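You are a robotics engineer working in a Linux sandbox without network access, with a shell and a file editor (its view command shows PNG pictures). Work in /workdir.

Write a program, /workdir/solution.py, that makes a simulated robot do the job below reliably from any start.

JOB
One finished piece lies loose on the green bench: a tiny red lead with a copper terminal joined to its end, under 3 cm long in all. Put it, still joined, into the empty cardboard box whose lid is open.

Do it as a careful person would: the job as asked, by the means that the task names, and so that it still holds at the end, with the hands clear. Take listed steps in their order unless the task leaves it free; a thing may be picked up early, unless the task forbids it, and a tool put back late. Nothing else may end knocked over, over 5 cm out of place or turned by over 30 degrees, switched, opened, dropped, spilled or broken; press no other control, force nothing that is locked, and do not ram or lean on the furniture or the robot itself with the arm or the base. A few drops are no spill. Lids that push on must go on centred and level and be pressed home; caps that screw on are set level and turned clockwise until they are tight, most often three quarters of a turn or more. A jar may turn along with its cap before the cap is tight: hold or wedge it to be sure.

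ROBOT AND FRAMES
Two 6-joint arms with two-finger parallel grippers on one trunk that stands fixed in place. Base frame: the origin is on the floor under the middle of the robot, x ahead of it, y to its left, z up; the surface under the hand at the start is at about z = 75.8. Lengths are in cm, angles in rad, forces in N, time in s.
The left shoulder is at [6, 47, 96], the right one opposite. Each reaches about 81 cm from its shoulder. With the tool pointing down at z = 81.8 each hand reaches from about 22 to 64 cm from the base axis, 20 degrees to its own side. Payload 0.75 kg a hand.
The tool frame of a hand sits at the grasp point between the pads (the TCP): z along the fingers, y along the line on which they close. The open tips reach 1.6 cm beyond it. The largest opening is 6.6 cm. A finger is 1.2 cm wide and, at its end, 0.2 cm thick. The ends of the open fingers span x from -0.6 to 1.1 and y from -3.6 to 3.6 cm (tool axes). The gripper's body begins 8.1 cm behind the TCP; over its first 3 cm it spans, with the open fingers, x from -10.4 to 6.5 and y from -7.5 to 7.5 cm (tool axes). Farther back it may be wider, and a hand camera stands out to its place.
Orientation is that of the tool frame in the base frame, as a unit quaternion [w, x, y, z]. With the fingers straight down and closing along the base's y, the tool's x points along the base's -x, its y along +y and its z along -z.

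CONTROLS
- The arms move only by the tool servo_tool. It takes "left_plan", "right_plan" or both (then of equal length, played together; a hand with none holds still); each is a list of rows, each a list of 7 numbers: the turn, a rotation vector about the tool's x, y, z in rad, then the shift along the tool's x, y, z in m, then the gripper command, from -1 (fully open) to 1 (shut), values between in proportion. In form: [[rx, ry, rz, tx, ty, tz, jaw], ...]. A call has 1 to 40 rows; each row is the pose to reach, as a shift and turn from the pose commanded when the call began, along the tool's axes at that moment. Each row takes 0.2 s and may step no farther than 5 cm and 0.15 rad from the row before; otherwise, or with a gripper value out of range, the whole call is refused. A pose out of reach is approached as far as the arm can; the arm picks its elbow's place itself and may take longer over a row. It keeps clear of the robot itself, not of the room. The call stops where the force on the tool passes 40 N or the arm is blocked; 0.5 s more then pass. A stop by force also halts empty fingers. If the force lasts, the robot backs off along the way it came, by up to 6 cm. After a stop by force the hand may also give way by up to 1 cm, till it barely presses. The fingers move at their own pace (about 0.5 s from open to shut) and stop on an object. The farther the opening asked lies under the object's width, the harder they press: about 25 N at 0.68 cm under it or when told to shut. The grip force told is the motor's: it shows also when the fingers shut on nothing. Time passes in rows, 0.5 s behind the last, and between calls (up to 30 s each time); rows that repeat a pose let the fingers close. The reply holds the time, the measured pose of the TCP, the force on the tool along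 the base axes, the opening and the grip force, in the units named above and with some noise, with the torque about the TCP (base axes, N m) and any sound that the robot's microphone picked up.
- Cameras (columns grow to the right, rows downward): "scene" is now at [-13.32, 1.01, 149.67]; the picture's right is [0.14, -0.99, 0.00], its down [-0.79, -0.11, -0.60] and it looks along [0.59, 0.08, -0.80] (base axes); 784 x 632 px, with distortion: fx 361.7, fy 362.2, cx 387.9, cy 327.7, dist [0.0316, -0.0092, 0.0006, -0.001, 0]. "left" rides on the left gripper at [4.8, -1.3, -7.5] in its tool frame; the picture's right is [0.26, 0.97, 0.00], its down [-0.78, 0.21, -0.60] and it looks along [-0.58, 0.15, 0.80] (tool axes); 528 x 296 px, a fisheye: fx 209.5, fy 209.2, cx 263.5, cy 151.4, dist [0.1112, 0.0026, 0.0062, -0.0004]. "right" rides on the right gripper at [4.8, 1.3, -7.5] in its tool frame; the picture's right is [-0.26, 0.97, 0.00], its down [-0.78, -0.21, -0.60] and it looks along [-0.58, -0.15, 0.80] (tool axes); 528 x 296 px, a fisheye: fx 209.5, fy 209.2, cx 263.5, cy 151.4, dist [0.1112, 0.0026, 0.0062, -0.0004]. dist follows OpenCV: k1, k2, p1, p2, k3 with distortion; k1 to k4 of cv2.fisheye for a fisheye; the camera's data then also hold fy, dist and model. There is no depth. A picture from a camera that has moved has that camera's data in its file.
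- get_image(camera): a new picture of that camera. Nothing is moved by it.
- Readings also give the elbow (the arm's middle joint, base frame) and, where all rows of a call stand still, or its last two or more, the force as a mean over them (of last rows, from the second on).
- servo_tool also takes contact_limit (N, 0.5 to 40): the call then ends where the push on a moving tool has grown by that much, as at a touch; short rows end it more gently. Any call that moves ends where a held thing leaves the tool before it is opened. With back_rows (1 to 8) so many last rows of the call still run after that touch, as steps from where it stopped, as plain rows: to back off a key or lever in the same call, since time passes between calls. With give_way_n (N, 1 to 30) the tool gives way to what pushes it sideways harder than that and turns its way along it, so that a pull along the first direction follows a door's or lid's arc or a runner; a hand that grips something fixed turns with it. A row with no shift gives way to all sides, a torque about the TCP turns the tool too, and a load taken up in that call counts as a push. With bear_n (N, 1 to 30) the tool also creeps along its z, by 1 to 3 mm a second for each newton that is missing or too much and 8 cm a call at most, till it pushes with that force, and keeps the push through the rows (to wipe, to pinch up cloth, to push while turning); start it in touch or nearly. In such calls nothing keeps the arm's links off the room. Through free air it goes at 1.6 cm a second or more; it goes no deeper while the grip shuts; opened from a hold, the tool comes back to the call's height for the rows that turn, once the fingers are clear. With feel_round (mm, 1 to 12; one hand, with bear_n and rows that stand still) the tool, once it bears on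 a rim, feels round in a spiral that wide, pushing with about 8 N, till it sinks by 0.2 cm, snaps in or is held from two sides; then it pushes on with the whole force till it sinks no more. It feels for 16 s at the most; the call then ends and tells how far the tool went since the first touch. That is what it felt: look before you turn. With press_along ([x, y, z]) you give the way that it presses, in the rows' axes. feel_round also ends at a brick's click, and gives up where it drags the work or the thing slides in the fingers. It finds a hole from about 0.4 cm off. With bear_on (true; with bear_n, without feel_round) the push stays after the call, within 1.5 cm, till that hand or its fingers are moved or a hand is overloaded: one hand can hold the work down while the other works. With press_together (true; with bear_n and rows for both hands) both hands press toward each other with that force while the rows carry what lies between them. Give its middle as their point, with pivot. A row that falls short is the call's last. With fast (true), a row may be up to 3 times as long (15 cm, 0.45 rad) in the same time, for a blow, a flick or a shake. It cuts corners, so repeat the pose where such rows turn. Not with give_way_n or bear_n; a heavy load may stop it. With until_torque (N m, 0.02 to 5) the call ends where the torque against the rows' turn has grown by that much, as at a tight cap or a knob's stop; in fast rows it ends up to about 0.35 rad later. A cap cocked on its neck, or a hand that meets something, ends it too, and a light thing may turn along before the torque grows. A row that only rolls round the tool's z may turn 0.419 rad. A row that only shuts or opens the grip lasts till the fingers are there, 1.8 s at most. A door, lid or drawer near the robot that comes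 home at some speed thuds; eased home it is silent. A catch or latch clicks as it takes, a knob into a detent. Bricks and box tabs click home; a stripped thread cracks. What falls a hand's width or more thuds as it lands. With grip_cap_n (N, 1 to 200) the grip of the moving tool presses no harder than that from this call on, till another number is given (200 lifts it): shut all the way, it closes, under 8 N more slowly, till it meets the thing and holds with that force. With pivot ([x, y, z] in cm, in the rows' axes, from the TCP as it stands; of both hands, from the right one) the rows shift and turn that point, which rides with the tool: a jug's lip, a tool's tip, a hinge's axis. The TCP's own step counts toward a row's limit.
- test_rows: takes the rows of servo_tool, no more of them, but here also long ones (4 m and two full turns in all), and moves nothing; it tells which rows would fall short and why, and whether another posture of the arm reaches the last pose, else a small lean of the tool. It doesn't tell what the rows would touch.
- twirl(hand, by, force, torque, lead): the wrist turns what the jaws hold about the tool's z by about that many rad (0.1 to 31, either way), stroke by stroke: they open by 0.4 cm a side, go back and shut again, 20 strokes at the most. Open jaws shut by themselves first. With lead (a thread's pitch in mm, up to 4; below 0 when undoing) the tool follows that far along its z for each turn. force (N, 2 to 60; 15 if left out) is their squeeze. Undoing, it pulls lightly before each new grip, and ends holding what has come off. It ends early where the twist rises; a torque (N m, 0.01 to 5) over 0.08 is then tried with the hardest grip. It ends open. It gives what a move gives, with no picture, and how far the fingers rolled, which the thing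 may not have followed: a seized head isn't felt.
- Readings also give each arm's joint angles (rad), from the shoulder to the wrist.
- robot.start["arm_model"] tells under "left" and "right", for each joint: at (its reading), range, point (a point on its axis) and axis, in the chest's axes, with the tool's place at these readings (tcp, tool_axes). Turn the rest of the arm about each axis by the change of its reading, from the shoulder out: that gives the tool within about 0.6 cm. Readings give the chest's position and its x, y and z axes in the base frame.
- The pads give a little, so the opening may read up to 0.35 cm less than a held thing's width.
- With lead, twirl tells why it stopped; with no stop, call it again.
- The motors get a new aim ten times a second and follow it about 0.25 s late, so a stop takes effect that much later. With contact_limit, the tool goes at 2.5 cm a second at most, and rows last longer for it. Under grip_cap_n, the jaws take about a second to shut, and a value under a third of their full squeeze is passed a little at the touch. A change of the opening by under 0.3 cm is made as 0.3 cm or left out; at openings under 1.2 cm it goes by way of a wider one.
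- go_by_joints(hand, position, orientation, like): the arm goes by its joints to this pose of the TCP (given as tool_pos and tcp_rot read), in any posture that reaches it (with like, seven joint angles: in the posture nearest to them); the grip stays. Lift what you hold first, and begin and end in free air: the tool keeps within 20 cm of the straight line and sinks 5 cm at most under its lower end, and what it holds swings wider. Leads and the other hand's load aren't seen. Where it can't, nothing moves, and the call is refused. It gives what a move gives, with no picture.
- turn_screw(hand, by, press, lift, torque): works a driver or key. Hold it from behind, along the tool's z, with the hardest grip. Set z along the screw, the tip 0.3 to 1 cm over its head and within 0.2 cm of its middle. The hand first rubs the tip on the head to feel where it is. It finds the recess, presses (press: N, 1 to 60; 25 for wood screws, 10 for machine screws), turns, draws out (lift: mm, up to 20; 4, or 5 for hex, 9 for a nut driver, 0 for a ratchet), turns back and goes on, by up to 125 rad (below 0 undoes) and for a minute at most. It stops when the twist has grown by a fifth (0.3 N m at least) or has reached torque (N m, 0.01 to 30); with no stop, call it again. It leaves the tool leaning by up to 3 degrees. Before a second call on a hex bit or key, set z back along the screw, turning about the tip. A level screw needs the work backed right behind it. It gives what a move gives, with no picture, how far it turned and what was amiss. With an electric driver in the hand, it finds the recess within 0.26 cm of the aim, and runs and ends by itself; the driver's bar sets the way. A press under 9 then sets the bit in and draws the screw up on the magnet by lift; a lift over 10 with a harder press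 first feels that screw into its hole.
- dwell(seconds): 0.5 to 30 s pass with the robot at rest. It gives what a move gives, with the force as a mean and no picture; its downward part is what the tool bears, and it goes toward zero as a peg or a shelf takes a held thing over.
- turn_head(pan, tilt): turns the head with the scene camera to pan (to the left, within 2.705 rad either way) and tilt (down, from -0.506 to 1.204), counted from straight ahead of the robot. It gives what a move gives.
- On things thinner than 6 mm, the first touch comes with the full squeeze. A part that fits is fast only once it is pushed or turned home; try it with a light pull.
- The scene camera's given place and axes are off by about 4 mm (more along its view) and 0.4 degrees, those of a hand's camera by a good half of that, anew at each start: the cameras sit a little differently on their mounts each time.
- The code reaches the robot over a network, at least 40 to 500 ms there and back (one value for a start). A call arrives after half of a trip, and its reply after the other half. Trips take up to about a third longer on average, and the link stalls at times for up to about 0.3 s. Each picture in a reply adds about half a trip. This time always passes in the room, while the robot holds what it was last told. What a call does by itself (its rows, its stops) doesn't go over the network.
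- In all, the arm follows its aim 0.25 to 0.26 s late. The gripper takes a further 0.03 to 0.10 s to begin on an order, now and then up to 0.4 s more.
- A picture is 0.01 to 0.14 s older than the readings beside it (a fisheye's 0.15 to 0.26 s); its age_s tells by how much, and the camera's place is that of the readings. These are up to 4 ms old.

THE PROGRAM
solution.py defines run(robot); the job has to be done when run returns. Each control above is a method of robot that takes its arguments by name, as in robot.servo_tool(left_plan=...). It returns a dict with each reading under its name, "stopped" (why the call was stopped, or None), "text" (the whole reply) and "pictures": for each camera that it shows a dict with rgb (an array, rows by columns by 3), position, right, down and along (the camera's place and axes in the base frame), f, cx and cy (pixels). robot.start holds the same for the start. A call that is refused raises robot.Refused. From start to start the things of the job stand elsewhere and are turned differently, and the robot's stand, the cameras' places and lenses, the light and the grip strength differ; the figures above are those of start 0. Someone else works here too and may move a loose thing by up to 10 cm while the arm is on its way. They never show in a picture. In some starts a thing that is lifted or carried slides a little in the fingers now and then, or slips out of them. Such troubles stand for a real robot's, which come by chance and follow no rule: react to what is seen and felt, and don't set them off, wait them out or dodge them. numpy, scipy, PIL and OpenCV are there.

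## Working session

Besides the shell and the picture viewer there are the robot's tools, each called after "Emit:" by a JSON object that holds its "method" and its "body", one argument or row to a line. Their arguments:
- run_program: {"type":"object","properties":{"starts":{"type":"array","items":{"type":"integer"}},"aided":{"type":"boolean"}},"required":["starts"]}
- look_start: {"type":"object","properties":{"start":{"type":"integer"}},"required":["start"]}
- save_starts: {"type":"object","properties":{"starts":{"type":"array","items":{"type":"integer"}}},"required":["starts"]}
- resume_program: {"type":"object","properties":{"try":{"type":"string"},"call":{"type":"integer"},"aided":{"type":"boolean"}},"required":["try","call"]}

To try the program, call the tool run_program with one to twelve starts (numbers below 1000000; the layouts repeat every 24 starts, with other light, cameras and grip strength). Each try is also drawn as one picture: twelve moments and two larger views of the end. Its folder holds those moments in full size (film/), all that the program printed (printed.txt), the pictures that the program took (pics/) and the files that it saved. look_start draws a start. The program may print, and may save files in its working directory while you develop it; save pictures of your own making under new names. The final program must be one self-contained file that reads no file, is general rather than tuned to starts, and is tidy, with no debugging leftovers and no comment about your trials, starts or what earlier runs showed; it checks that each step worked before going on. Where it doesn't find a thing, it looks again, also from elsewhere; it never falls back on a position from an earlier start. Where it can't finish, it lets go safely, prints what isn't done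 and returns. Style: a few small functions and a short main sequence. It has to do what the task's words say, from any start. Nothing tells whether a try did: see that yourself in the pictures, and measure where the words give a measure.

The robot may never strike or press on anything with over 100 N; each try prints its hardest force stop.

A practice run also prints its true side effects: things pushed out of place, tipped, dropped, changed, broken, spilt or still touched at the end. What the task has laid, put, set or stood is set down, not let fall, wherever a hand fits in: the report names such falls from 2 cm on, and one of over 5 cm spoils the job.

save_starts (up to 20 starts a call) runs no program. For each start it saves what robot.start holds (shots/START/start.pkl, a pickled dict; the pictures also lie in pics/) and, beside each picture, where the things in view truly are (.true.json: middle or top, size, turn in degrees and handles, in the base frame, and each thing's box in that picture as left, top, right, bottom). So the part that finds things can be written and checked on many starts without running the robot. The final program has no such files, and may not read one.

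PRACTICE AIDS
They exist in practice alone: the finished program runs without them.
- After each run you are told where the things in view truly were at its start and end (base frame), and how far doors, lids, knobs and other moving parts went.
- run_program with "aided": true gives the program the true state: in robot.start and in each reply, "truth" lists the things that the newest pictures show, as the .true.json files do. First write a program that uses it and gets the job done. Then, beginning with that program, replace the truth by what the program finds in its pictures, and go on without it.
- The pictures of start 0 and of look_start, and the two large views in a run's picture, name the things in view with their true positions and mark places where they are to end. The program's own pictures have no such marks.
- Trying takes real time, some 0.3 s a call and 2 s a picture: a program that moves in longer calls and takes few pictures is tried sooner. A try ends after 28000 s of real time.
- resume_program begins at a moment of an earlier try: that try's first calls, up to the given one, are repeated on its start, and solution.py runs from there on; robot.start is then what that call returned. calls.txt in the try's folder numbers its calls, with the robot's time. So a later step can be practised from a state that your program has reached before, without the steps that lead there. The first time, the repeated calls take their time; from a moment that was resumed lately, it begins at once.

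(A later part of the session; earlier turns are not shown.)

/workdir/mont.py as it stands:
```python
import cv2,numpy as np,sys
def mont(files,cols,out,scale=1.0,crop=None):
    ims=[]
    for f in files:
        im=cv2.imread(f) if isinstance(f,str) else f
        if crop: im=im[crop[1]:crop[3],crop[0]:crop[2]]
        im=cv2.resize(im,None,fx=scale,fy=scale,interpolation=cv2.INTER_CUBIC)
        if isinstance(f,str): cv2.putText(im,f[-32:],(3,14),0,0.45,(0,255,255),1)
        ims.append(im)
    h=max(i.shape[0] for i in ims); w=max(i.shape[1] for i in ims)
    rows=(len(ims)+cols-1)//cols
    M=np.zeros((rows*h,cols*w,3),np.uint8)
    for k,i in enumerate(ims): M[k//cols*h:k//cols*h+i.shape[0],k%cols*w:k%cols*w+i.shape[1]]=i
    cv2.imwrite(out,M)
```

View /workdir/v/a.png

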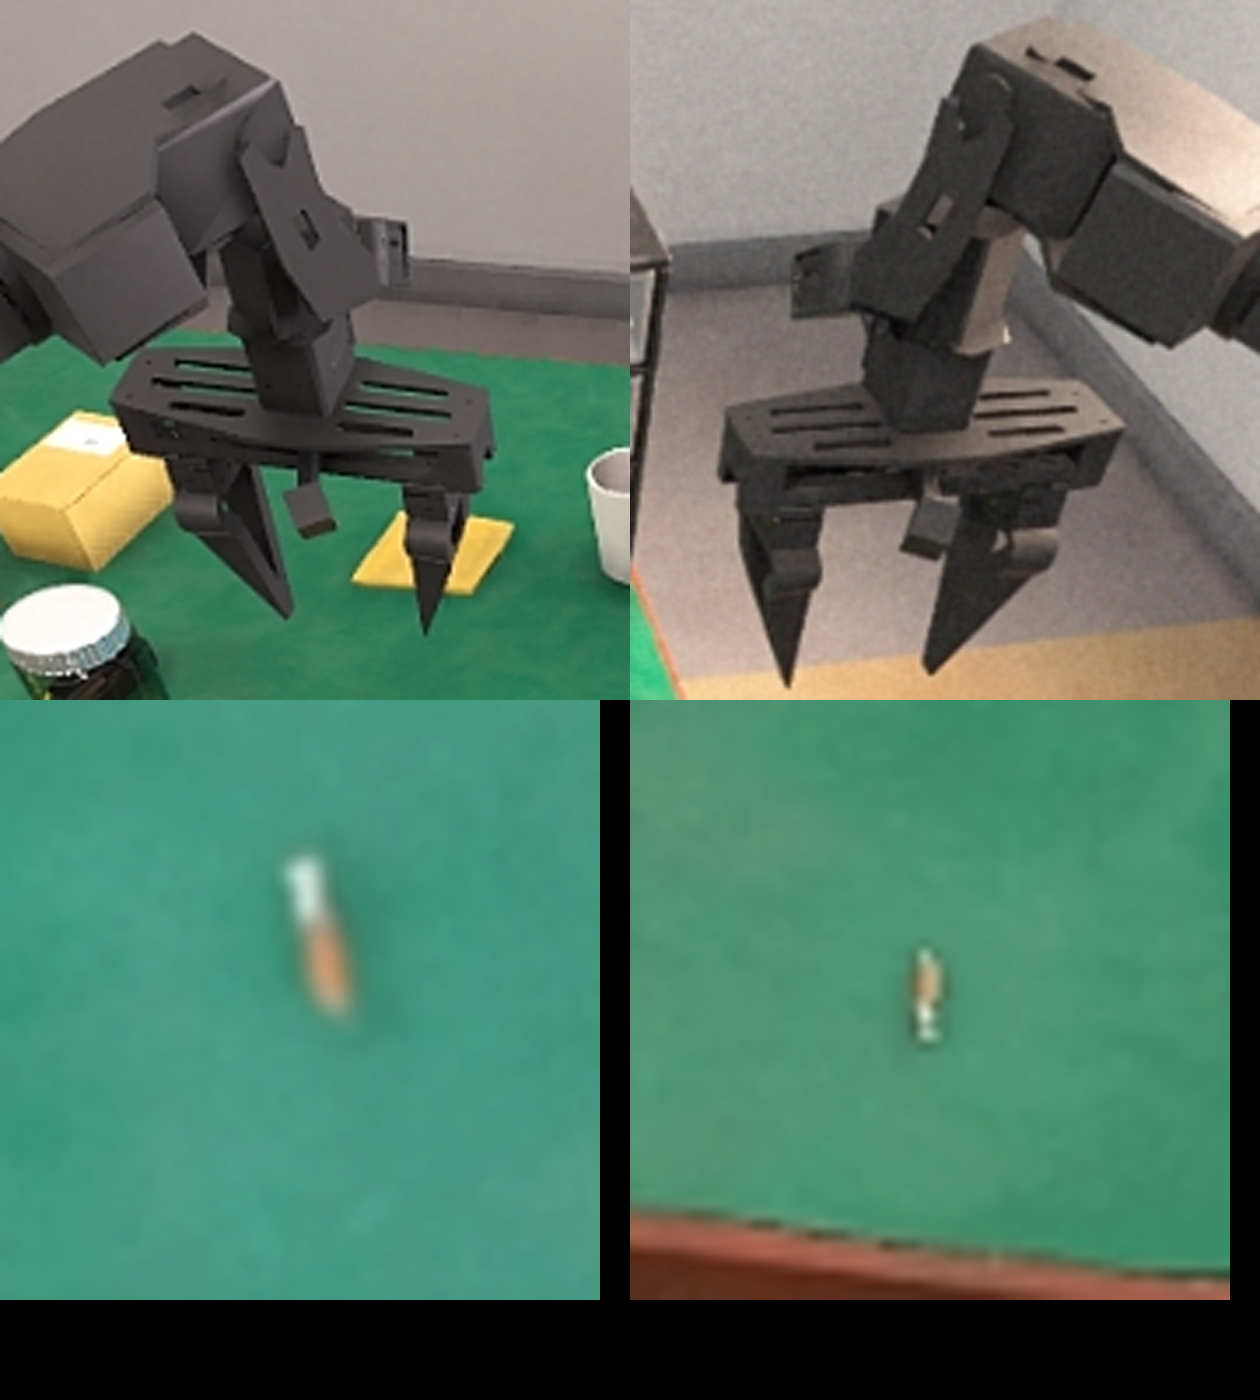

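```bash
cd /workdir; cat > solution.py <<'E'
import numpy as np, cv2
from scipy.spatial.transform import Rotation as Rot

def pose(r,h):
    w,x,y,z=r[h+'_tcp_rot']
    return np.array(r[h+'_tool_pos'],float),Rot.from_quat([x,y,z,w]).as_matrix()
def down(yaw):
    return Rot.from_euler('z',yaw).as_matrix()@np.diag([-1.,1,-1])
class A:
    def __init__(s,robot,h): s.robot=robot; s.h=h; s.r=robot.start; s.jaw=-1
    def go(s,p=None,R=None,jaw=None,step=3.0,hold=1,tag='',**kw):
        p0,R0=pose(s.r,s.h)
        p=p0 if p is None else np.array(p,float); R=R0 if R is None else R
        if jaw is not None: s.jaw=jaw
        d=R0.T@(p-p0)/100; w=Rot.from_matrix(R0.T@R).as_rotvec()
        n=int(max(1,np.ceil(np.linalg.norm(d)*100/step),np.ceil(np.linalg.norm(w)/0.12)))
        rows=[[*(w*k/n),*(d*k/n),s.jaw] for k in range(1,n+1)]
        rows+= [rows[-1]]*hold
        s.r=s.robot.servo_tool(**{s.h+'_plan':[[float(v) for v in q] for q in rows]},**kw)
        p1,R1=pose(s.r,s.h)
        print(tag,'t',s.r['time'],'aim',p.round(2),'at',p1,'rot err',np.degrees(Rot.from_matrix(R1@R.T).as_rotvec()).round(2),'F',s.r[s.h+'_force'],'gap',s.r[s.h+'_finger_gap'],s.r[s.h+'_grasp_force'],s.r['stopped'],list(s.r.get('pictures',{})))
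        return s.r
    def look(s,c=None):
        r=s.robot.get_image(camera=c or s.h)
        print('  look',list(r.keys()) if not hasattr(s,'k') else '',[(t['name'],t['centre']) for t in r.get('truth',[]) if t['name'].startswith('joined')] if isinstance(r.get('truth'),list) else r.get('truth'))
        s.k=1
        return r
def run(robot):
    print(robot.start['truth'])
    a=A(robot,'right')
    P=np.array([37.8,-4.95])
    R=down(0)
    a.go([*P,96],R); print(a.r['text']); a.look()
    a.go([*P,88],R,jaw=0.2); a.look()
    a.go([*P,83],R); a.look()
    a.go([*P,80],R); a.look()
    a.go([*P,80],R); a.look()
    a.go([*P,75.5],R,step=0.5,hold=0,contact_limit=4,tag='touch'); print(a.r['text']); a.look(); a.look('scene')
    a.go(jaw=1,hold=4,tag='shut'); print(a.r['text']); a.look()
    p,_=pose(a.r,'right')
    a.go(p+[0,0,4],tag='lift'); a.look()
    a.go(p+[0,0,14],tag='lift'); a.look(); a.look('scene'); a.look('left')
    a.go([42.7,12,92],tag='over'); a.look(); a.look('scene'); a.look('left')
E
```

```text
(no output)
```

Emit:
{"method": "run_program", "body": {
  "starts": [0],
  "aided": true
}}

```text
start 0: the program ran to its end; ended at 22 s after 25 calls; force stops 0; side effects: terminal is still touched; lead is still touched; picture: runs/003_start0/film.png
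truly, at the start (base frame, cm): joined copper terminal middle [37.0, -5.0, 76.3], turned 0.0 degrees; packing box middle [42.7, 19.5, 79.2], turned -12.0 degrees; packing box lid middle [45.6, 33.5, 86.4], turned to 150.0 degrees (shut 0.0, open 150.0); joined red lead middle [38.1, -4.9, 76.2], turned 0.0 degrees; power bank middle [35.5, 37.0, 77.1], turned -98.0 degrees; used blue glove middle [46.7, 47.0, 81.3]; teal scrap pail middle [46.4, 47.4, 81.3], turned -90.0 degrees; earphone cord middle [46.1, 36.2, 76.1]; earphone middle [39.3, 46.2, 76.7], turned -85.0 degrees; tea bottle cap middle [53.3, 60.7, 93.3], turned -162.0 degrees; parts scale tare button middle [58.4, 5.5, 77.9], slid to -0.0 (shut 0.0, open 0.2)
truly, at the end (base frame, cm): joined copper terminal middle [38.5, -0.2, 92.5], turned 13.0 degrees; packing box middle [42.7, 19.5, 79.2], turned -12.0 degrees; joined red lead middle [39.6, -0.2, 92.5], turned 28.0 degrees; parts scale tare button middle [58.4, 5.5, 77.9], slid to -0.0 (shut 0.0, open 0.2); packing box lid middle [45.6, 33.5, 86.4], turned to 150.0 degrees (shut 0.0, open 150.0); parts scale middle [67.0, 11.0, 76.9], turned -90.0 degrees; parts scoop middle [66.0, -15.0, 77.6], turned 0.0 degrees; power bank middle [35.5, 37.0, 77.1], turned -98.0 degrees; used blue glove middle [46.7, 47.0, 81.3]; teal scrap pail middle [46.4, 47.4, 81.3], turned -90.0 degrees; earphone cord middle [46.1, 36.2, 76.1]; earphone jack middle [56.6, 30.0, 76.3], turned -90.0 degrees; earphone middle [39.3, 46.2, 76.7], turned -85.0 degrees; tea bottle cap middle [53.3, 60.7, 93.3], turned -162.0 degrees
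truly, parts that move: packing box lid turns from 0 (shut) to 150 (open) degrees: 150 at the start, 150 to 150 on the way, 150 at the end; parts scale tare button slides from 0 (shut) to 2 (open) mm: -0 at the start, -0 to -0 on the way, -0 at the end
ight hand): the force on the tool changed by as much as was asked; the commanded pose now lies on the row's line, as far along as the tool got
  look  [('joined copper terminal', [37.0, -5.0, 76.3]), ('joined red lead', [38.1, -4.9, 76.2])]
  look  [('joined copper terminal', [37.0, -5.0, 76.3]), ('joined red lead', [38.1, -4.9, 76.2])]
shut t 14.3 aim [37.84 -5.09 77.61] at [37.85 -5.12 77.63] rot err [-0.   -0.11  0.  ] F [3.7, 5.3, -0.5] gap 0.25 24.6 None []
time: 14.3
left_tool_pos: [36.21, 29.09, 111.52]
left_tcp_rot: [-0.003, 0.001, 1.0, 0.003]
left_force: [1.3, -0.4, 0.9]
left_mean force: [1.48, -0.39, 0.81]
left_moment: [-0.01, 0.05, -0.03]
left_finger_gap: 6.59
left_grasp_force: 0.0
left_joint angles: [0.536, -0.005, 0.0, 1.393, -0.002, 1.765, 0.534]
left_elbow: [11.02, 44.0, 126.0]
right_tool_pos: [37.85, -5.12, 77.63]
right_tcp_rot: [-0.001, 0.003, 1.0, -0.004]
right_force: [3.7, 5.3, -0.5]
right_mean force: [1.65, 2.53, -0.3]
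right_moment: [0.02, 0.07, 0.0]
right_finger_gap: 0.25
right_grasp_force: 24.6
right_joint angles: [0.922, 0.838, 0.0, 1.218, -0.003, 1.094, 0.93]
right_elbow: [21.9, -26.11, 111.59]
right joints allow a turn about the tool's z of: [2.094, -3.84]
chest position: [-0.01, -0.0, 96.0]
chest axes: [[1.0, 0.0, 0.0], [0.0, 1.0, 0.0], [0.0, 0.0, 1.0]]
head pan, tilt: [0.136, 0.93]
  look  [('joined copper terminal', [36.9, -5.7, 76.3]), ('joined red lead', [38.0, -5.7, 76.2])]
lift t 16.1 aim [37.85 -5.12 81.63] at [37.6  -5.47 80.5 ] rot err [-1.14  0.81 -0.  ] F [-1.2, -1.4, -8.7] gap 0.25 25.2 None []
  look  [('joined copper terminal', [36.6, -6.0, 79.2]), ('joined red lead', [37.7, -6.0, 79.1])]
lift t 18.3 aim [37.85 -5.12 91.63] at [37.95 -5.05 91.53] rot err [-0.   -0.   -0.11] F [0.8, 0.7, -6.9] gap 0.25 25.1 None []
  look  [('joined copper terminal', [36.9, -5.6, 90.2]), ('joined red lead', [38.0, -5.6, 90.1])]
  look  [('joined copper terminal', [36.9, -5.6, 90.2]), ('joined red lead', [38.0, -5.6, 90.1])]
  look  [('joined copper terminal', [36.9, -5.6, 90.3]), ('joined red lead', [38.0, -5.6, 90.2])]
over t 20.9 aim [42.7 12.  92. ] at [39.43  0.34 93.87] rot err [ 1.71 -1.27  0.12] F [-6.6, -10.3, -0.4] gap 0.25 25.5 None []
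  look  [('joined copper terminal', [38.5, -0.3, 92.5]), ('joined red lead', [39.6, -0.2, 92.5])]
  look  [('joined copper terminal', [38.5, -0.3, 92.5]), ('joined red lead', [39.6, -0.2, 92.5])]
  look  [('joined copper terminal', [38.5, -0.2, 92.5]), ('joined red lead', [39.6, -0.2, 92.5])]
```

```bash
cd /workdir; ls runs/003_start0 runs/003_start0/pics; cat runs/003_start0/calls.txt | cut -c1-250; cut -c1-400 runs/003_start0/printed.txt | head -70; python3 -c "
from mont import *
import glob
mont(sorted(glob.glob('runs/003_start0/pics/*right.png'))[1:],3,'v/a.png')
"
```

```text
runs/003_start0:
calls.txt
film
film.png
pics
printed.txt
solution.py

runs/003_start0/pics:
000_left.json
000_left.png
000_right.json
000_right.png
000_scene.json
000_scene.png
002_right.json
002_right.png
004_right.json
004_right.png
007_right.json
007_right.png
009_right.json
009_right.png
011_right.json
011_right.png
014_right.json
014_right.png
015_scene.json
015_scene.png
017_right.json
017_right.png
019_right.json
019_right.png
022_right.json
022_right.png
023_scene.json
023_scene.png
024_left.json
024_left.png
026_right.json
026_right.png
027_scene.json
027_scene.png
028_left.json
028_left.png
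1 1.9 s servo_tool
2 2.1 s get_image
3 3.9 s servo_tool
4 4.2 s get_image
5 5.7 s servo_tool
6 5.9 s get_image
7 7.4 s servo_tool
8 7.7 s get_image
9 9.0 s servo_tool
10 9.3 s get_image
11 11.4 s servo_tool
12 11.7 s get_image
13 12.1 s get_image
14 14.3 s servo_tool
15 14.6 s get_image
16 16.1 s servo_tool
17 16.4 s get_image
18 18.3 s servo_tool
19 18.6 s get_image
20 19.0 s get_image
21 19.4 s get_image
22 20.9 s servo_tool
23 21.2 s get_image
24 21.6 s get_image
25 22.0 s get_image
[{'name': 'joined copper terminal', 'centre': [37.0, -5.0, 76.3], 'size': [0.5, 0.3, 1.1], 'yaw': 0.0, 'tilt': 87, 'foot_top_z': [76.0, 76.5]}, {'name': 'packing box', 'centre': [42.7, 19.5, 79.2], 'size': [9.0, 15.0, 6.5], 'yaw': -12.0, 'tilt': 0, 'foot_top_z': [76.0, 82.5]}, {'name': 'packing box lid', 'centre': [45.6, 33.5, 86.4], 'handles': [[46.9, 39.5, 89.9]], 'moves': 'turns', 'axis': [-0.9
 t 1.9 aim [37.8  -4.95 96.  ] at [37.59 -5.05 96.28] rot err [0.11 0.11 0.23] F [-12.9, -16.3, -2.9] gap 6.59 0.0 None []
time: 1.9
left_tool_pos: [36.24, 29.1, 111.54]
left_tcp_rot: [-0.003, 0.0, 1.0, 0.003]
left_force: [2.6, -1.4, 2.2]
left_moment: [-0.05, 0.16, -0.03]
left_finger_gap: 6.59
left_grasp_force: 0.0
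left_joint angles: [0.536, -0.003, 0.0, 1.391, -0.002, 1.765, 0.534]
left_elbow: [11.02, 44.0, 126.0]
right_tool_pos: [37.59, -5.05, 96.28]
right_tcp_rot: [-0.001, -0.002, 1.0, 0.001]
right_force: [-12.9, -16.3, -2.9]
right_moment: [-0.41, 0.16, -0.04]
right_finger_gap: 6.59
right_grasp_force: 0.0
right_joint angles: [0.925, 0.632, 0.0, 0.953, 0.003, 1.557, 0.92]
right_elbow: [19.6, -29.01, 116.7]
right joints allow a turn about the tool's z of: [2.094, -3.84]
chest position: [-0.01, -0.0, 96.0]
chest axes: [[1.0, 0.0, 0.0], [0.0, 1.0, 0.0], [0.0, 0.0, 1.0]]
head pan, tilt: [0.136, 0.93]
  look ['stopped', 'text', 'taken', 'truth', 'pictures'] [('joined copper terminal', [37.0, -5.0, 76.3]), ('joined red lead', [38.1, -4.9, 76.2])]
 t 3.9 aim [37.8  -4.95 88.  ] at [38.02 -4.66 88.56] rot err [ 0.57 -0.34  0.  ] F [2.2, 4.3, 4.2] gap 2.59 0.1 None []
  look  [('joined copper terminal', [37.0, -5.0, 76.3]), ('joined red lead', [38.1, -4.9, 76.2])]
 t 5.7 aim [37.8  -4.95 83.  ] at [37.82 -4.9  83.09] rot err [0.23 0.   0.  ] F [2.2, 3.1, 5.6] gap 2.59 0.0 None []
  look  [('joined copper terminal', [37.0, -5.0, 76.3]), ('joined red lead', [38.1, -4.9, 76.2])]
 t 7.4 aim [37.8  -4.95 80.  ] at [37.86 -5.06 79.96] rot err [-0.23  0.    0.11] F [2.5, 2.7, 4.7] gap 2.59 0.1 None []
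  look  [('joined copper terminal', [37.0, -5.0, 76.3]), ('joined red lead', [38.1, -4.9, 76.2])]
 t 9.0 aim [37.8  -4.95 80.  ] at [37.83 -5.09 79.85] rot err [-0.23  0.   -0.34] F [2.9, 3.0, 4.4] gap 2.59 0.0 None []
  look  [('joined copper terminal', [37.0, -5.0, 76.3]), ('joined red lead', [38.1, -4.9, 76.2])]
touch t 11.4 aim [37.8  -4.95 75.5 ] at [37.84 -5.09 77.61] rot err [-0.46  0.23 -0.34] F [-1.6, -1.8, -2.7] gap 2.59 0.1 stopped in row 6 (right hand): the force on the tool changed by as much as was asked; the commanded pose now lies on the row's line, as far along as the tool got []
time: 11.4
left_tool_pos: [36.22, 29.09, 111.53]
left_tcp_rot: [-0.003, 0.001, 1.0, 0.003]
left_force: [2.5, -0.7, 1.3]
left_moment: [-0.02, 0.11, -0.02]
left_finger_gap: 6.59
left_grasp_force: 0.1
left_joint angles: [0.536, -0.005, 0.0, 1.393, -0.002, 1.765, 0.534]
left_elbow: [11.02, 44.0, 126.0]
right_tool_pos: [37.84, -5.09, 77.61]
right_tcp_rot: [-0.002, 0.003, 1.0, -0.004]
right_force: [-1.6, -1.8, -2.7]
right_moment: [0.36, -0.26, -0.03]
right_finger_gap: 2.59
right_grasp_force: 0.1
right_joint angles: [0.922, 0.84, 0.0, 1.22, -0.002, 1.093, 0.93]
right_elbow: [21.89, -26.01, 111.61]
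right joints allow a turn about the tool's z of: [2.094, -3.84]
chest position: [-0.01, -0.0, 96.0]
chest axes: [[1.0, 0.0, 0.0], [0.0, 1.0, 0.0], [0.0, 0.0, 1.0]]
head pan, tilt: [0.136, 0.93]
stopped in row 6 (right hand): the force on the tool changed by as much as was asked; the commanded pose now lies on the row's line, as far along as the tool got
  look  [('joined copper terminal', [37.0, -5.0, 76.3]), ('joined red lead', [38.1, -4.9, 76.2])]
  look  [('joined copper terminal', [37.0, -5.0, 76.3]), ('joined red lead', [38.1, -4.9, 76.2])]
shut t 14.3 aim [37.84 -5.09 77.61] at [37.85 -5.12 77.63] rot err [-0.   -0.11  0.  ] F [3.7, 5.3, -0.5] gap 0.25 24.6 None []
time: 14.3
left_tool_pos: [36.21, 29.09, 111.52]
left_tcp_rot: [-0.003, 0.001, 1.0, 0.003]
left_force: [1.3, -0.4, 0.9]
left_mean force: [1.48, -0.39, 0.81]
left_moment: [-0.01, 0.05, -0.03]
left_finger_gap: 6.59
left_grasp_force: 0.0
left_joint angles: [0.536, -0.005, 0.0, 1.393, -0.002, 1.765, 0.534]
left_elbow: [11.02, 44.0, 126.0]
right_tool_pos: [37.85, -5.12, 77.63]
right_tcp_rot: [-0.001, 0.003, 1.0, -0.004]
```

View /workdir/v/a.png

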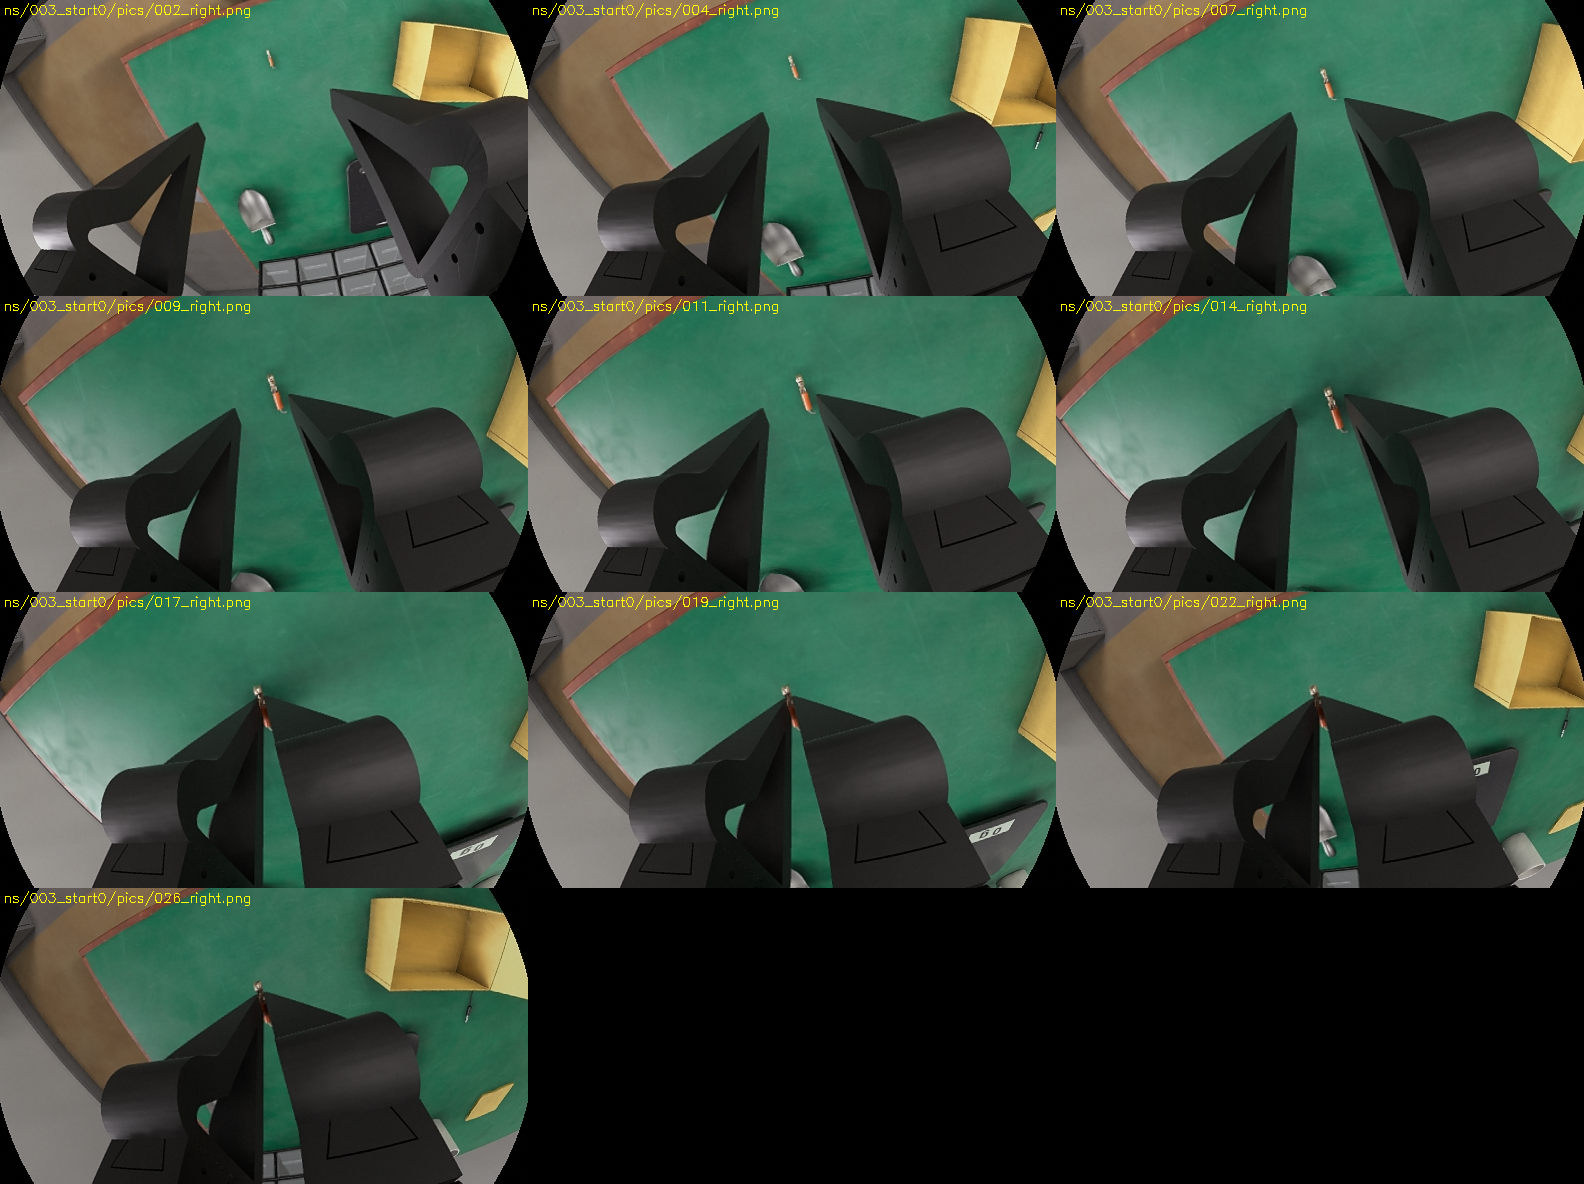

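View /workdir/runs/003_start0/film.png

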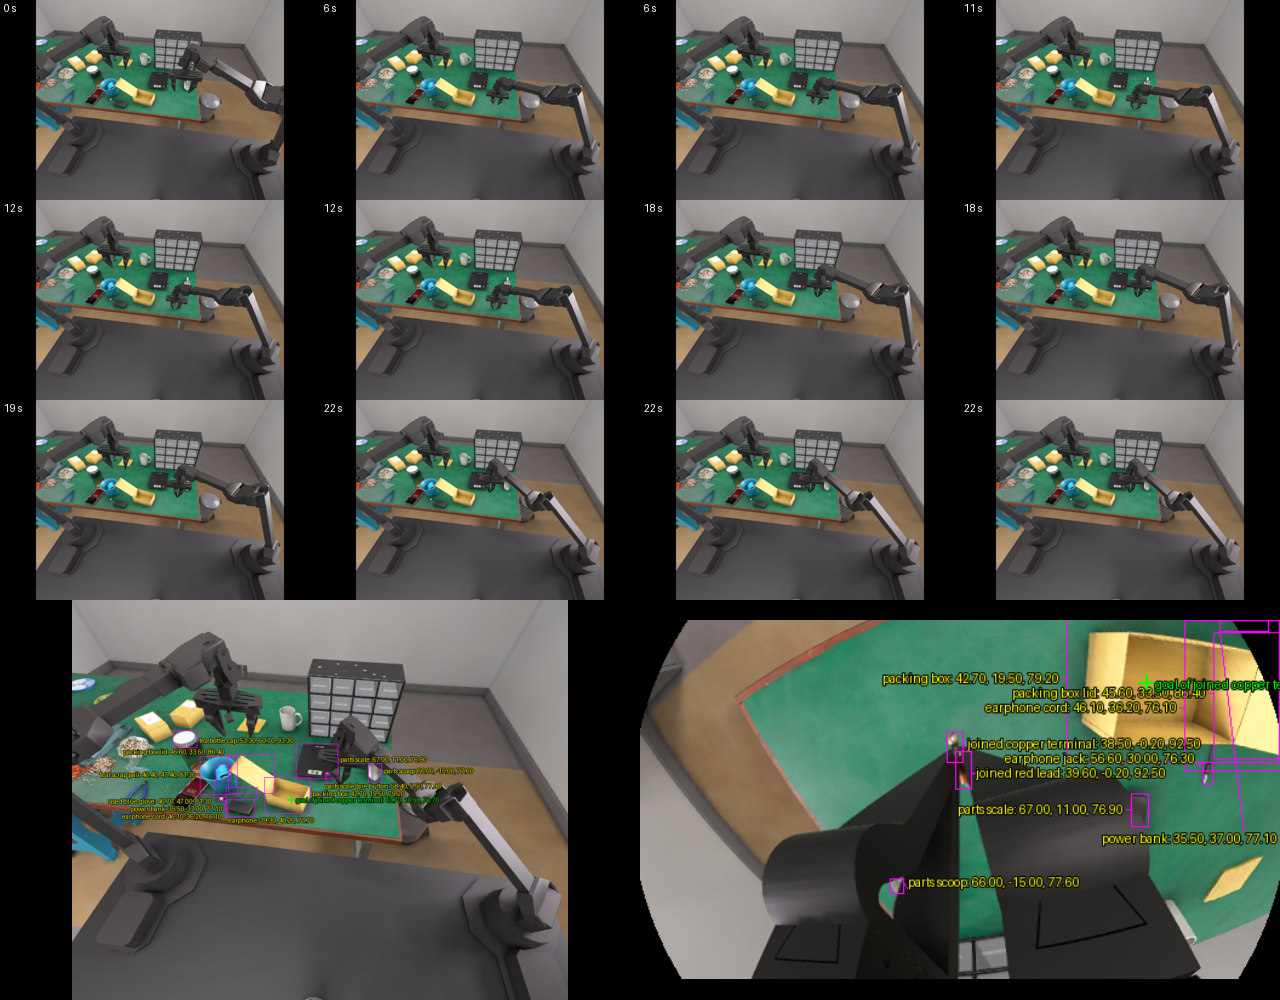

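```bash
cd /workdir; python3 - <<'E'
s=open('solution.py').read()
head=s[:s.index('def run(robot):')]
open('explore_head.py','w').write(head)
open('solution.py','w').write(head+'''
def run(robot):
    b=A(robot,'left'); a=A(robot,'right')
    b.go([24,38,108],down(0))
    a.go([24,-38,108],down(0))
    r=robot.turn_head(pan=0,tilt=0.9); print(r['text'][-300:], list(r.get('pictures',{})))
    a.look('scene')
    a.r=r
    v=np.array([35,-6,-32.]); v/=np.linalg.norm(v)
    z=np.array([0.17,0.98,0]); z-=v*(z@v); z/=np.linalg.norm(z)
    P=[22,-2,118]
    a.go([26,-15,112],down(1.0),jaw=1)
    for x in (np.cross(v,z),v):
        if x is not v and x[2]>0: x=-x
        R=np.c_[x,np.cross(z,x),z]
        a.go(P,R,hold=3); a.go(P,R,hold=3); a.look('scene')
    a.go(P,R,jaw=0.2,hold=4); a.look('scene')
    for j in (0.4,0.6,0.7,1,0.7):
        a.go(jaw=j,hold=4); a.look()
''')
E
```

```text
(no output)
```

Emit:
{"method": "run_program", "body": {
  "starts": [0],
  "aided": true
}}

```text
start 0: the program ran to its end; ended at 35 s after 23 calls; force stops 0; side effects: none; picture: runs/004_start0/film.png
truly, at the start (base frame, cm): joined copper terminal middle [37.0, -5.0, 76.3], turned 0.0 degrees; packing box middle [42.7, 19.5, 79.2], turned -12.0 degrees; packing box lid middle [45.6, 33.5, 86.4], turned to 150.0 degrees (shut 0.0, open 150.0); joined red lead middle [38.1, -4.9, 76.2], turned 0.0 degrees; power bank middle [35.5, 37.0, 77.1], turned -98.0 degrees; used blue glove middle [46.7, 47.0, 81.3]; teal scrap pail middle [46.4, 47.4, 81.3], turned -90.0 degrees; earphone cord middle [46.1, 36.2, 76.1]; earphone middle [39.3, 46.2, 76.7], turned -85.0 degrees; tea bottle cap middle [53.3, 60.7, 93.3], turned -162.0 degrees; parts scale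 tare button middle [58.4, 5.5, 77.9], slid to -0.0 (shut 0.0, open 0.2)
truly, at the end (base frame, cm): joined copper terminal middle [37.0, -5.0, 76.3], turned 0.0 degrees; packing box middle [42.7, 19.5, 79.2], turned -12.0 degrees; packing box lid middle [45.6, 33.5, 86.4], turned to 150.0 degrees (shut 0.0, open 150.0); power bank middle [35.5, 37.0, 77.1], turned -98.0 degrees; used blue glove middle [46.7, 47.0, 81.3]; earphone middle [39.3, 46.2, 76.7], turned -85.0 degrees; teal scrap pail middle [46.4, 47.4, 81.3], turned -90.0 degrees; earphone cord middle [46.1, 36.2, 76.1]; tea bottle cap middle [53.3, 60.7, 93.3], turned -162.0 degrees; phone middle [40.6, 59.8, 76.4], turned -102.0 degrees; tea bottle middle [53.3, 60.7, 85.0], turned -162.0 degrees
truly, parts that move: packing box lid turns from 0 (shut) to 150 (open) degrees: 150 at the start, 150 to 150 on the way, 150 at the end; parts scale tare button slides from 0 (shut) to 2 (open) mm: -0 at the start, -0 to -0 on the way, -0 at the end
.87] rot err [ 0.57 -0.11  0.  ] F [6.5, 4.9, 4.0] gap 6.59 0.0 None []
 [0.06, -0.44, -0.03]
right_finger_gap: 6.59
right_grasp_force: 0.2
right_joint angles: [0.445, -0.518, 0.0, 1.995, 0.01, 1.663, 0.445]
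right_elbow: [-2.7, -51.21, 125.01]
chest position: [-0.01, -0.0, 96.0]
chest axes: [[1.0, 0.0, 0.0], [0.0, 1.0, 0.0], [0.0, 0.0, 1.0]]
head pan, tilt: [0.0, 0.899] []
  look ['stopped', 'text', 'taken', 'truth', 'pictures'] [('joined copper terminal', [37.0, -5.0, 76.3])]
 t 9.9 aim [ 26. -15. 112.] at [ 25.65 -15.17 112.25] rot err [-0.09 -0.31 -0.48] F [-6.1, -12.3, -10.8] gap 0.0 17.9 None []
 t 14.1 aim [ 22.  -2. 118.] at [ 22.08  -1.95 118.32] rot err [ 0.18 -0.21  0.03] F [0.8, 0.2, 6.1] gap 0.0 17.6 None []
 t 15.7 aim [ 22.  -2. 118.] at [ 21.92  -2.01 117.82] rot err [ 0.08 -0.1   0.08] F [1.0, 1.7, 5.8] gap 0.0 17.7 None []
  look  [('joined copper terminal', [37.0, -5.0, 76.3]), ('joined red lead', [38.1, -4.9, 76.2])]
 t 19.7 aim [ 22.  -2. 118.] at [ 21.84  -2.02 117.42] rot err [-0.03  6.06  0.57] F [-5.4, -6.1, -4.6] gap 0.0 17.3 None []
 t 20.7 aim [ 22.  -2. 118.] at [ 22.13  -2.02 117.74] rot err [-0.9   3.37  0.74] F [-4.2, -5.4, -3.9] gap 0.0 17.7 None []
  look  [('joined copper terminal', [37.0, -5.0, 76.3]), ('joined red lead', [38.1, -4.9, 76.2])]
 t 22.6 aim [ 22.  -2. 118.] at [ 22.16  -2.01 117.81] rot err [-0.96  2.94  0.66] F [-3.1, -2.5, -4.2] gap 2.59 0.1 None []
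  look  [('joined copper terminal', [37.0, -5.0, 76.3]), ('joined red lead', [38.1, -4.9, 76.2])]
 t 25.0 aim [ 22.16  -2.01 117.81] at [ 22.12  -2.01 117.89] rot err [ 0.09 -0.26  0.05] F [-2.7, -3.1, -4.3] gap 2.02 0.0 None []
  look  [('joined copper terminal', [37.0, -5.0, 76.3]), ('joined red lead', [38.1, -4.9, 76.2])]
 t 27.4 aim [ 22.12  -2.01 117.89] at [ 22.14  -2.02 117.98] rot err [ 0.15 -0.01 -0.06] F [-3.4, -2.7, -1.7] gap 1.3 0.0 None []
  look  [('joined copper terminal', [37.0, -5.0, 76.3])]
 t 29.6 aim [ 22.14  -2.02 117.98] at [ 22.1   -1.98 117.95] rot err [-0.31 -0.    0.31] F [-1.5, -4.4, -5.3] gap 1.01 0.1 None []
  look  [('joined copper terminal', [37.0, -5.0, 76.3])]
 t 32.0 aim [ 22.1   -1.98 117.95] at [ 22.18  -2.01 118.03] rot err [ 0.15 -0.01 -0.06] F [-2.3, -1.8, -1.0] gap 0.0 19.5 None []
  look  [('joined copper terminal', [37.0, -5.0, 76.3])]
 t 34.2 aim [ 22.18  -2.01 118.03] at [ 22.21  -2.02 118.12] rot err [ 0.1  -0.24 -0.14] F [-2.9, -0.6, 0.0] gap 1.01 0.0 None []
  look  [('joined copper terminal', [37.0, -5.0, 76.3])]
```

```bash
cd /workdir; ls runs/004_start0/pics | grep png; cat > geo.py <<'E'
import numpy as np, cv2, json, glob
from scipy.spatial.transform import Rotation as Rot
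def load(png):
    c=json.load(open(png[:-4]+'.json'))
    c={k:(np.array(v) if isinstance(v,list) else v) for k,v in c.items()}
    c['rgb']=cv2.imread(png)[...,::-1].copy(); return c
def axes(c): return np.array([c['right'],c['down'],c['along']])
def K(c): return np.array([[c['f'],0,c['cx']],[0,c['fy'],c['cy']],[0,0,1]])
def project(c,P):
    q=(np.asarray(P,float).reshape(-1,3)-c['position'])@axes(c).T
    if c['model']=='fisheye':
        return cv2.fisheye.projectPoints(q[None],np.zeros(3),np.zeros(3),K(c),c['dist'])[0].reshape(-1,2)
    return cv2.projectPoints(q,np.zeros(3),np.zeros(3),K(c),c['dist'])[0].reshape(-1,2)
def rays(c,uv):
    uv=np.asarray(uv,float).reshape(-1,1,2)
    f=cv2.fisheye.undistortPoints if c['model']=='fisheye' else cv2.undistortPoints
    n=f(uv,K(c),c['dist']).reshape(-1,2)
    d=np.c_[n,np.ones(len(n))]@axes(c); return d/np.linalg.norm(d,axis=1)[:,None]
def onplane(c,uv,z):
    d=rays(c,uv); return c['position']+d*((z-c['position'][2])/d[:,2:])
E
python3 - <<'E'
from geo import *
from mont import mont
fs=sorted(glob.glob('runs/004_start0/pics/*scene.png'))
print(fs)
v=np.array([35,-6,-32.]); v/=np.linalg.norm(v)
z=np.array([0.17,0.98,0]); z-=v*(z@v); z/=np.linalg.norm(z)
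x1=np.cross(v,z); x1=-x1 if x1[2]>0 else x1
ims=[]
for f,x,ax,P,e in ((fs[2],x1,0,[21.92,-2.01,117.82],[0,0,0]),(fs[3],v,1,[22.13,-2.02,117.74],[-.9,3.37,.74]),(fs[4],v,1,[22.16,-2.01,117.81],[-.96,2.94,.66])):
    c=load(f); R=Rot.from_rotvec(np.radians(e)).as_matrix()@np.c_[x,np.cross(z,x),z]
    S=24
    a,b=np.meshgrid(np.arange(-13,13,1/S),np.arange(-22,4,1/S))
    pts=np.array(P)+a.reshape(-1,1)*R[:,ax]+b.reshape(-1,1)*R[:,2]
    uv=project(c,pts).reshape(*a.shape,2).astype(np.float32)
    im=cv2.remap(c['rgb'][...,::-1],uv[...,0],uv[...,1],cv2.INTER_CUBIC)
    im=(255*(im/255.)**0.6).astype(np.uint8)
    for k in range(-12,13,2):
        cv2.line(im,((k+13)*S,0),((k+13)*S,999),(0,255,255) if k==0 else (200,120,0),1); cv2.putText(im,str(k),((k+13)*S,12),0,.4,(0,0,255))
    for k in range(-22,4,2):
        cv2.line(im,(0,(k+22)*S),(999,(k+22)*S),(0,255,255) if k==0 else (200,120,0),1); cv2.putText(im,str(k),(0,(k+22)*S),0,.4,(0,0,255))
    ims.append(im)
ims.append(cv2.imread(fs[1]))
mont(ims,2,'v/a.png')
E
```

```text
000_left.png
000_right.png
000_scene.png
005_scene.png
010_scene.png
013_scene.png
015_scene.png
017_right.png
019_right.png
022_right.png
024_right.png
026_right.png
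['runs/004_start0/pics/000_scene.png', 'runs/004_start0/pics/005_scene.png', 'runs/004_start0/pics/010_scene.png', 'runs/004_start0/pics/013_scene.png', 'runs/004_start0/pics/015_scene.png']
```

View /workdir/v/a.png

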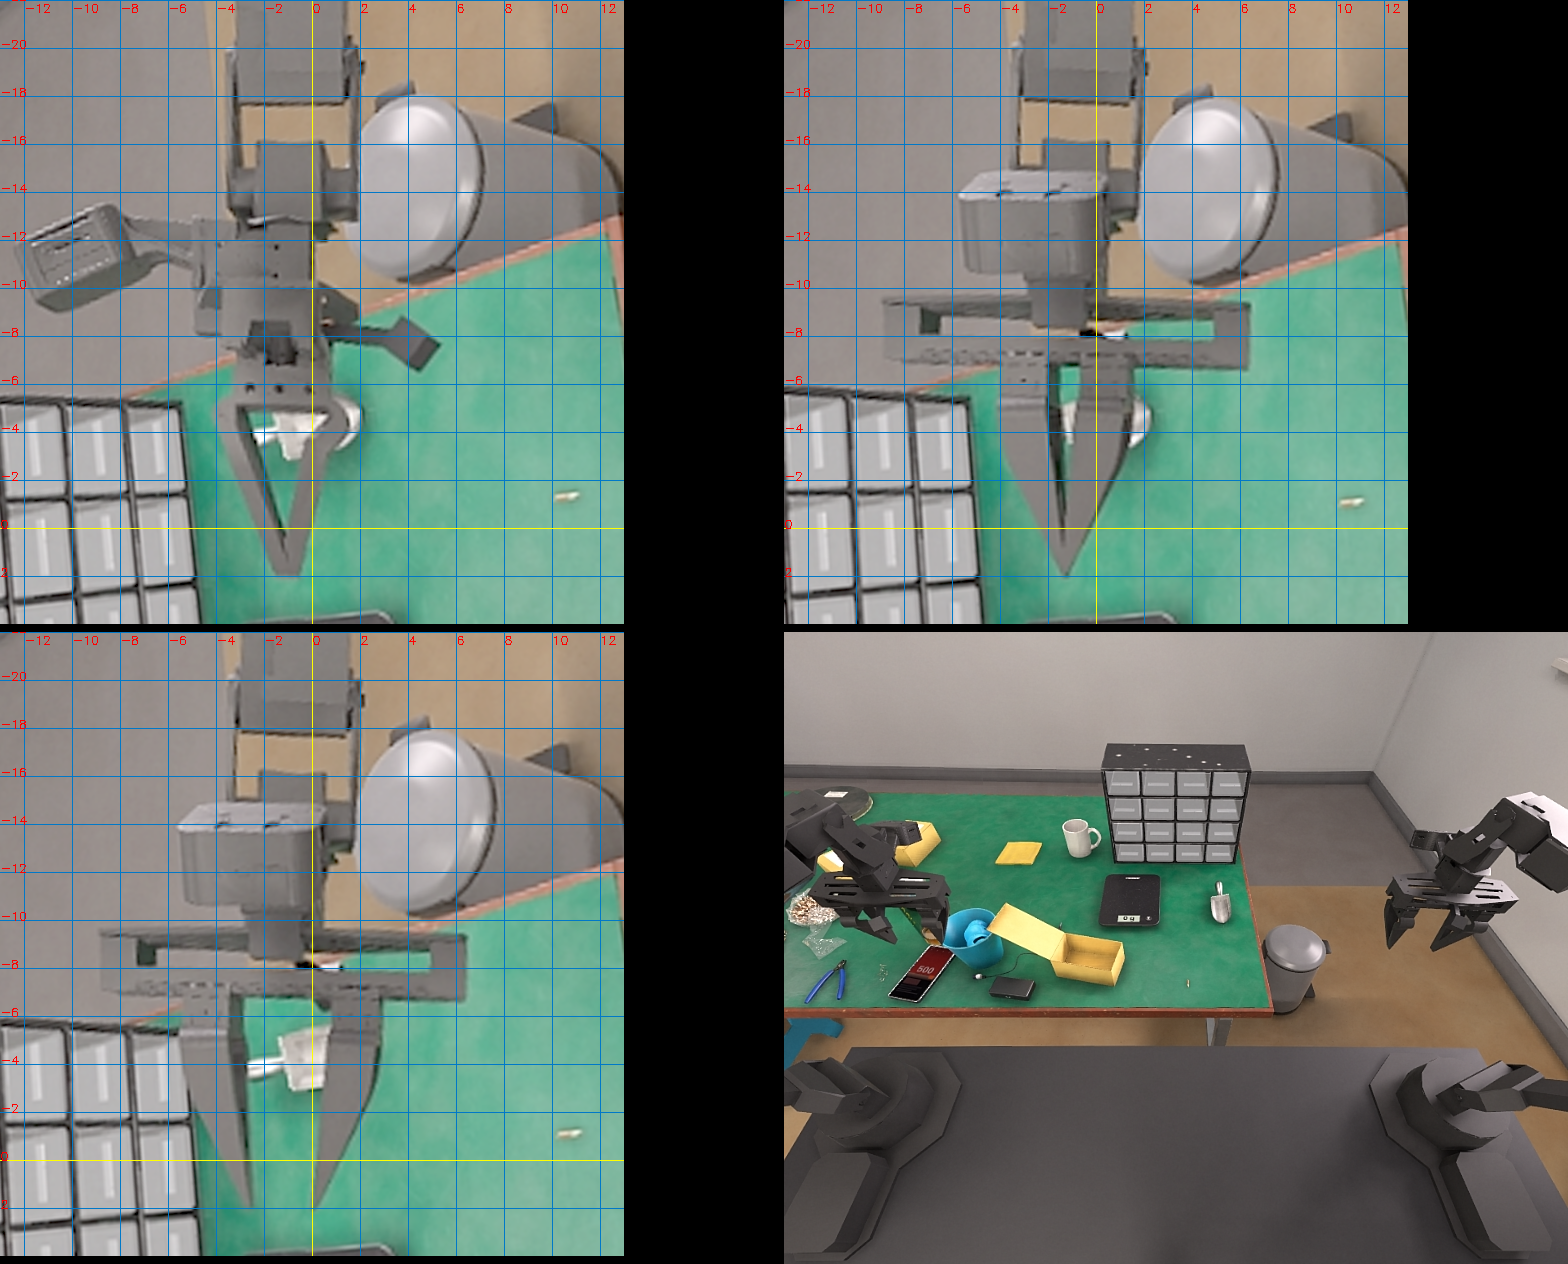

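```bash
cd /workdir; cat > boxm.py <<'E'
import numpy as np
def box_edges(x,y,yaw,z0=76.0):
    c,s=np.cos(yaw),np.sin(yaw)
    R=np.array([[c,-s,0],[s,c,0],[0,0,1]])
    w,l,h=4.5,7.5,6.5
    top=np.array([[-w,-l,h],[w,-l,h],[w,l,h],[-w,l,h]]); bot=top*[1,1,0]
    d=np.array([0,np.cos(np.radians(30)),np.sin(np.radians(30))])*15
    E=[(top[i],top[(i+1)%4]) for i in range(4)]+[(bot[i],bot[(i+1)%4]) for i in range(4)]+[(top[i],bot[i]) for i in range(4)]
    E+=[(top[2],top[2]+d),(top[3],top[3]+d),(top[2]+d,top[3]+d)]
    return [(R@a+[x,y,z0],R@b+[x,y,z0]) for a,b in E]
def true_box(s):
    import json
    for c in ('scene','left','right'):
        T={t['name']:t for t in json.load(open(f'shots/{s%24}/pics/000_{c}.true.json'))['things']}
        if 'packing box' in T:
            b=T['packing box']; return b['centre'][0],b['centre'][1],np.radians(b['yaw'])
E
python3 - <<'E'
from geo import *
from boxm import *
from mont import mont
ims=[]
def draw(f,s,S=3,R=70):
    c=load(f); im=cv2.resize(c['rgb'][...,::-1],None,fx=S,fy=S,interpolation=cv2.INTER_CUBIC)
    b=true_box(s)
    for a,e in box_edges(*b):
        uv=(project(c,np.linspace(a,e,12))+.5)*S-.5
        cv2.polylines(im,[np.int32(uv*16)],False,(255,0,255),1,cv2.LINE_AA,4)
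    u,v=project(c,[b[0],b[1],82])[0]
    return cv2.getRectSubPix(im,(2*R*S,2*R*S),(float(u*S),float(v*S)))
for s in (0,3,5,12): ims.append(draw(f'shots/{s}/pics/000_scene.png',s))
for s in (0,2,7,9,11,15,16,19): ims.append(draw(f'shots/{s}/pics/000_left.png',s,2,105))
for s in (3,9,11,12): ims.append(draw(f'shots/{s}/pics/000_right.png',s,2,105))
mont(ims,4,'v/a.png')
E
```

```text
(no output)
```

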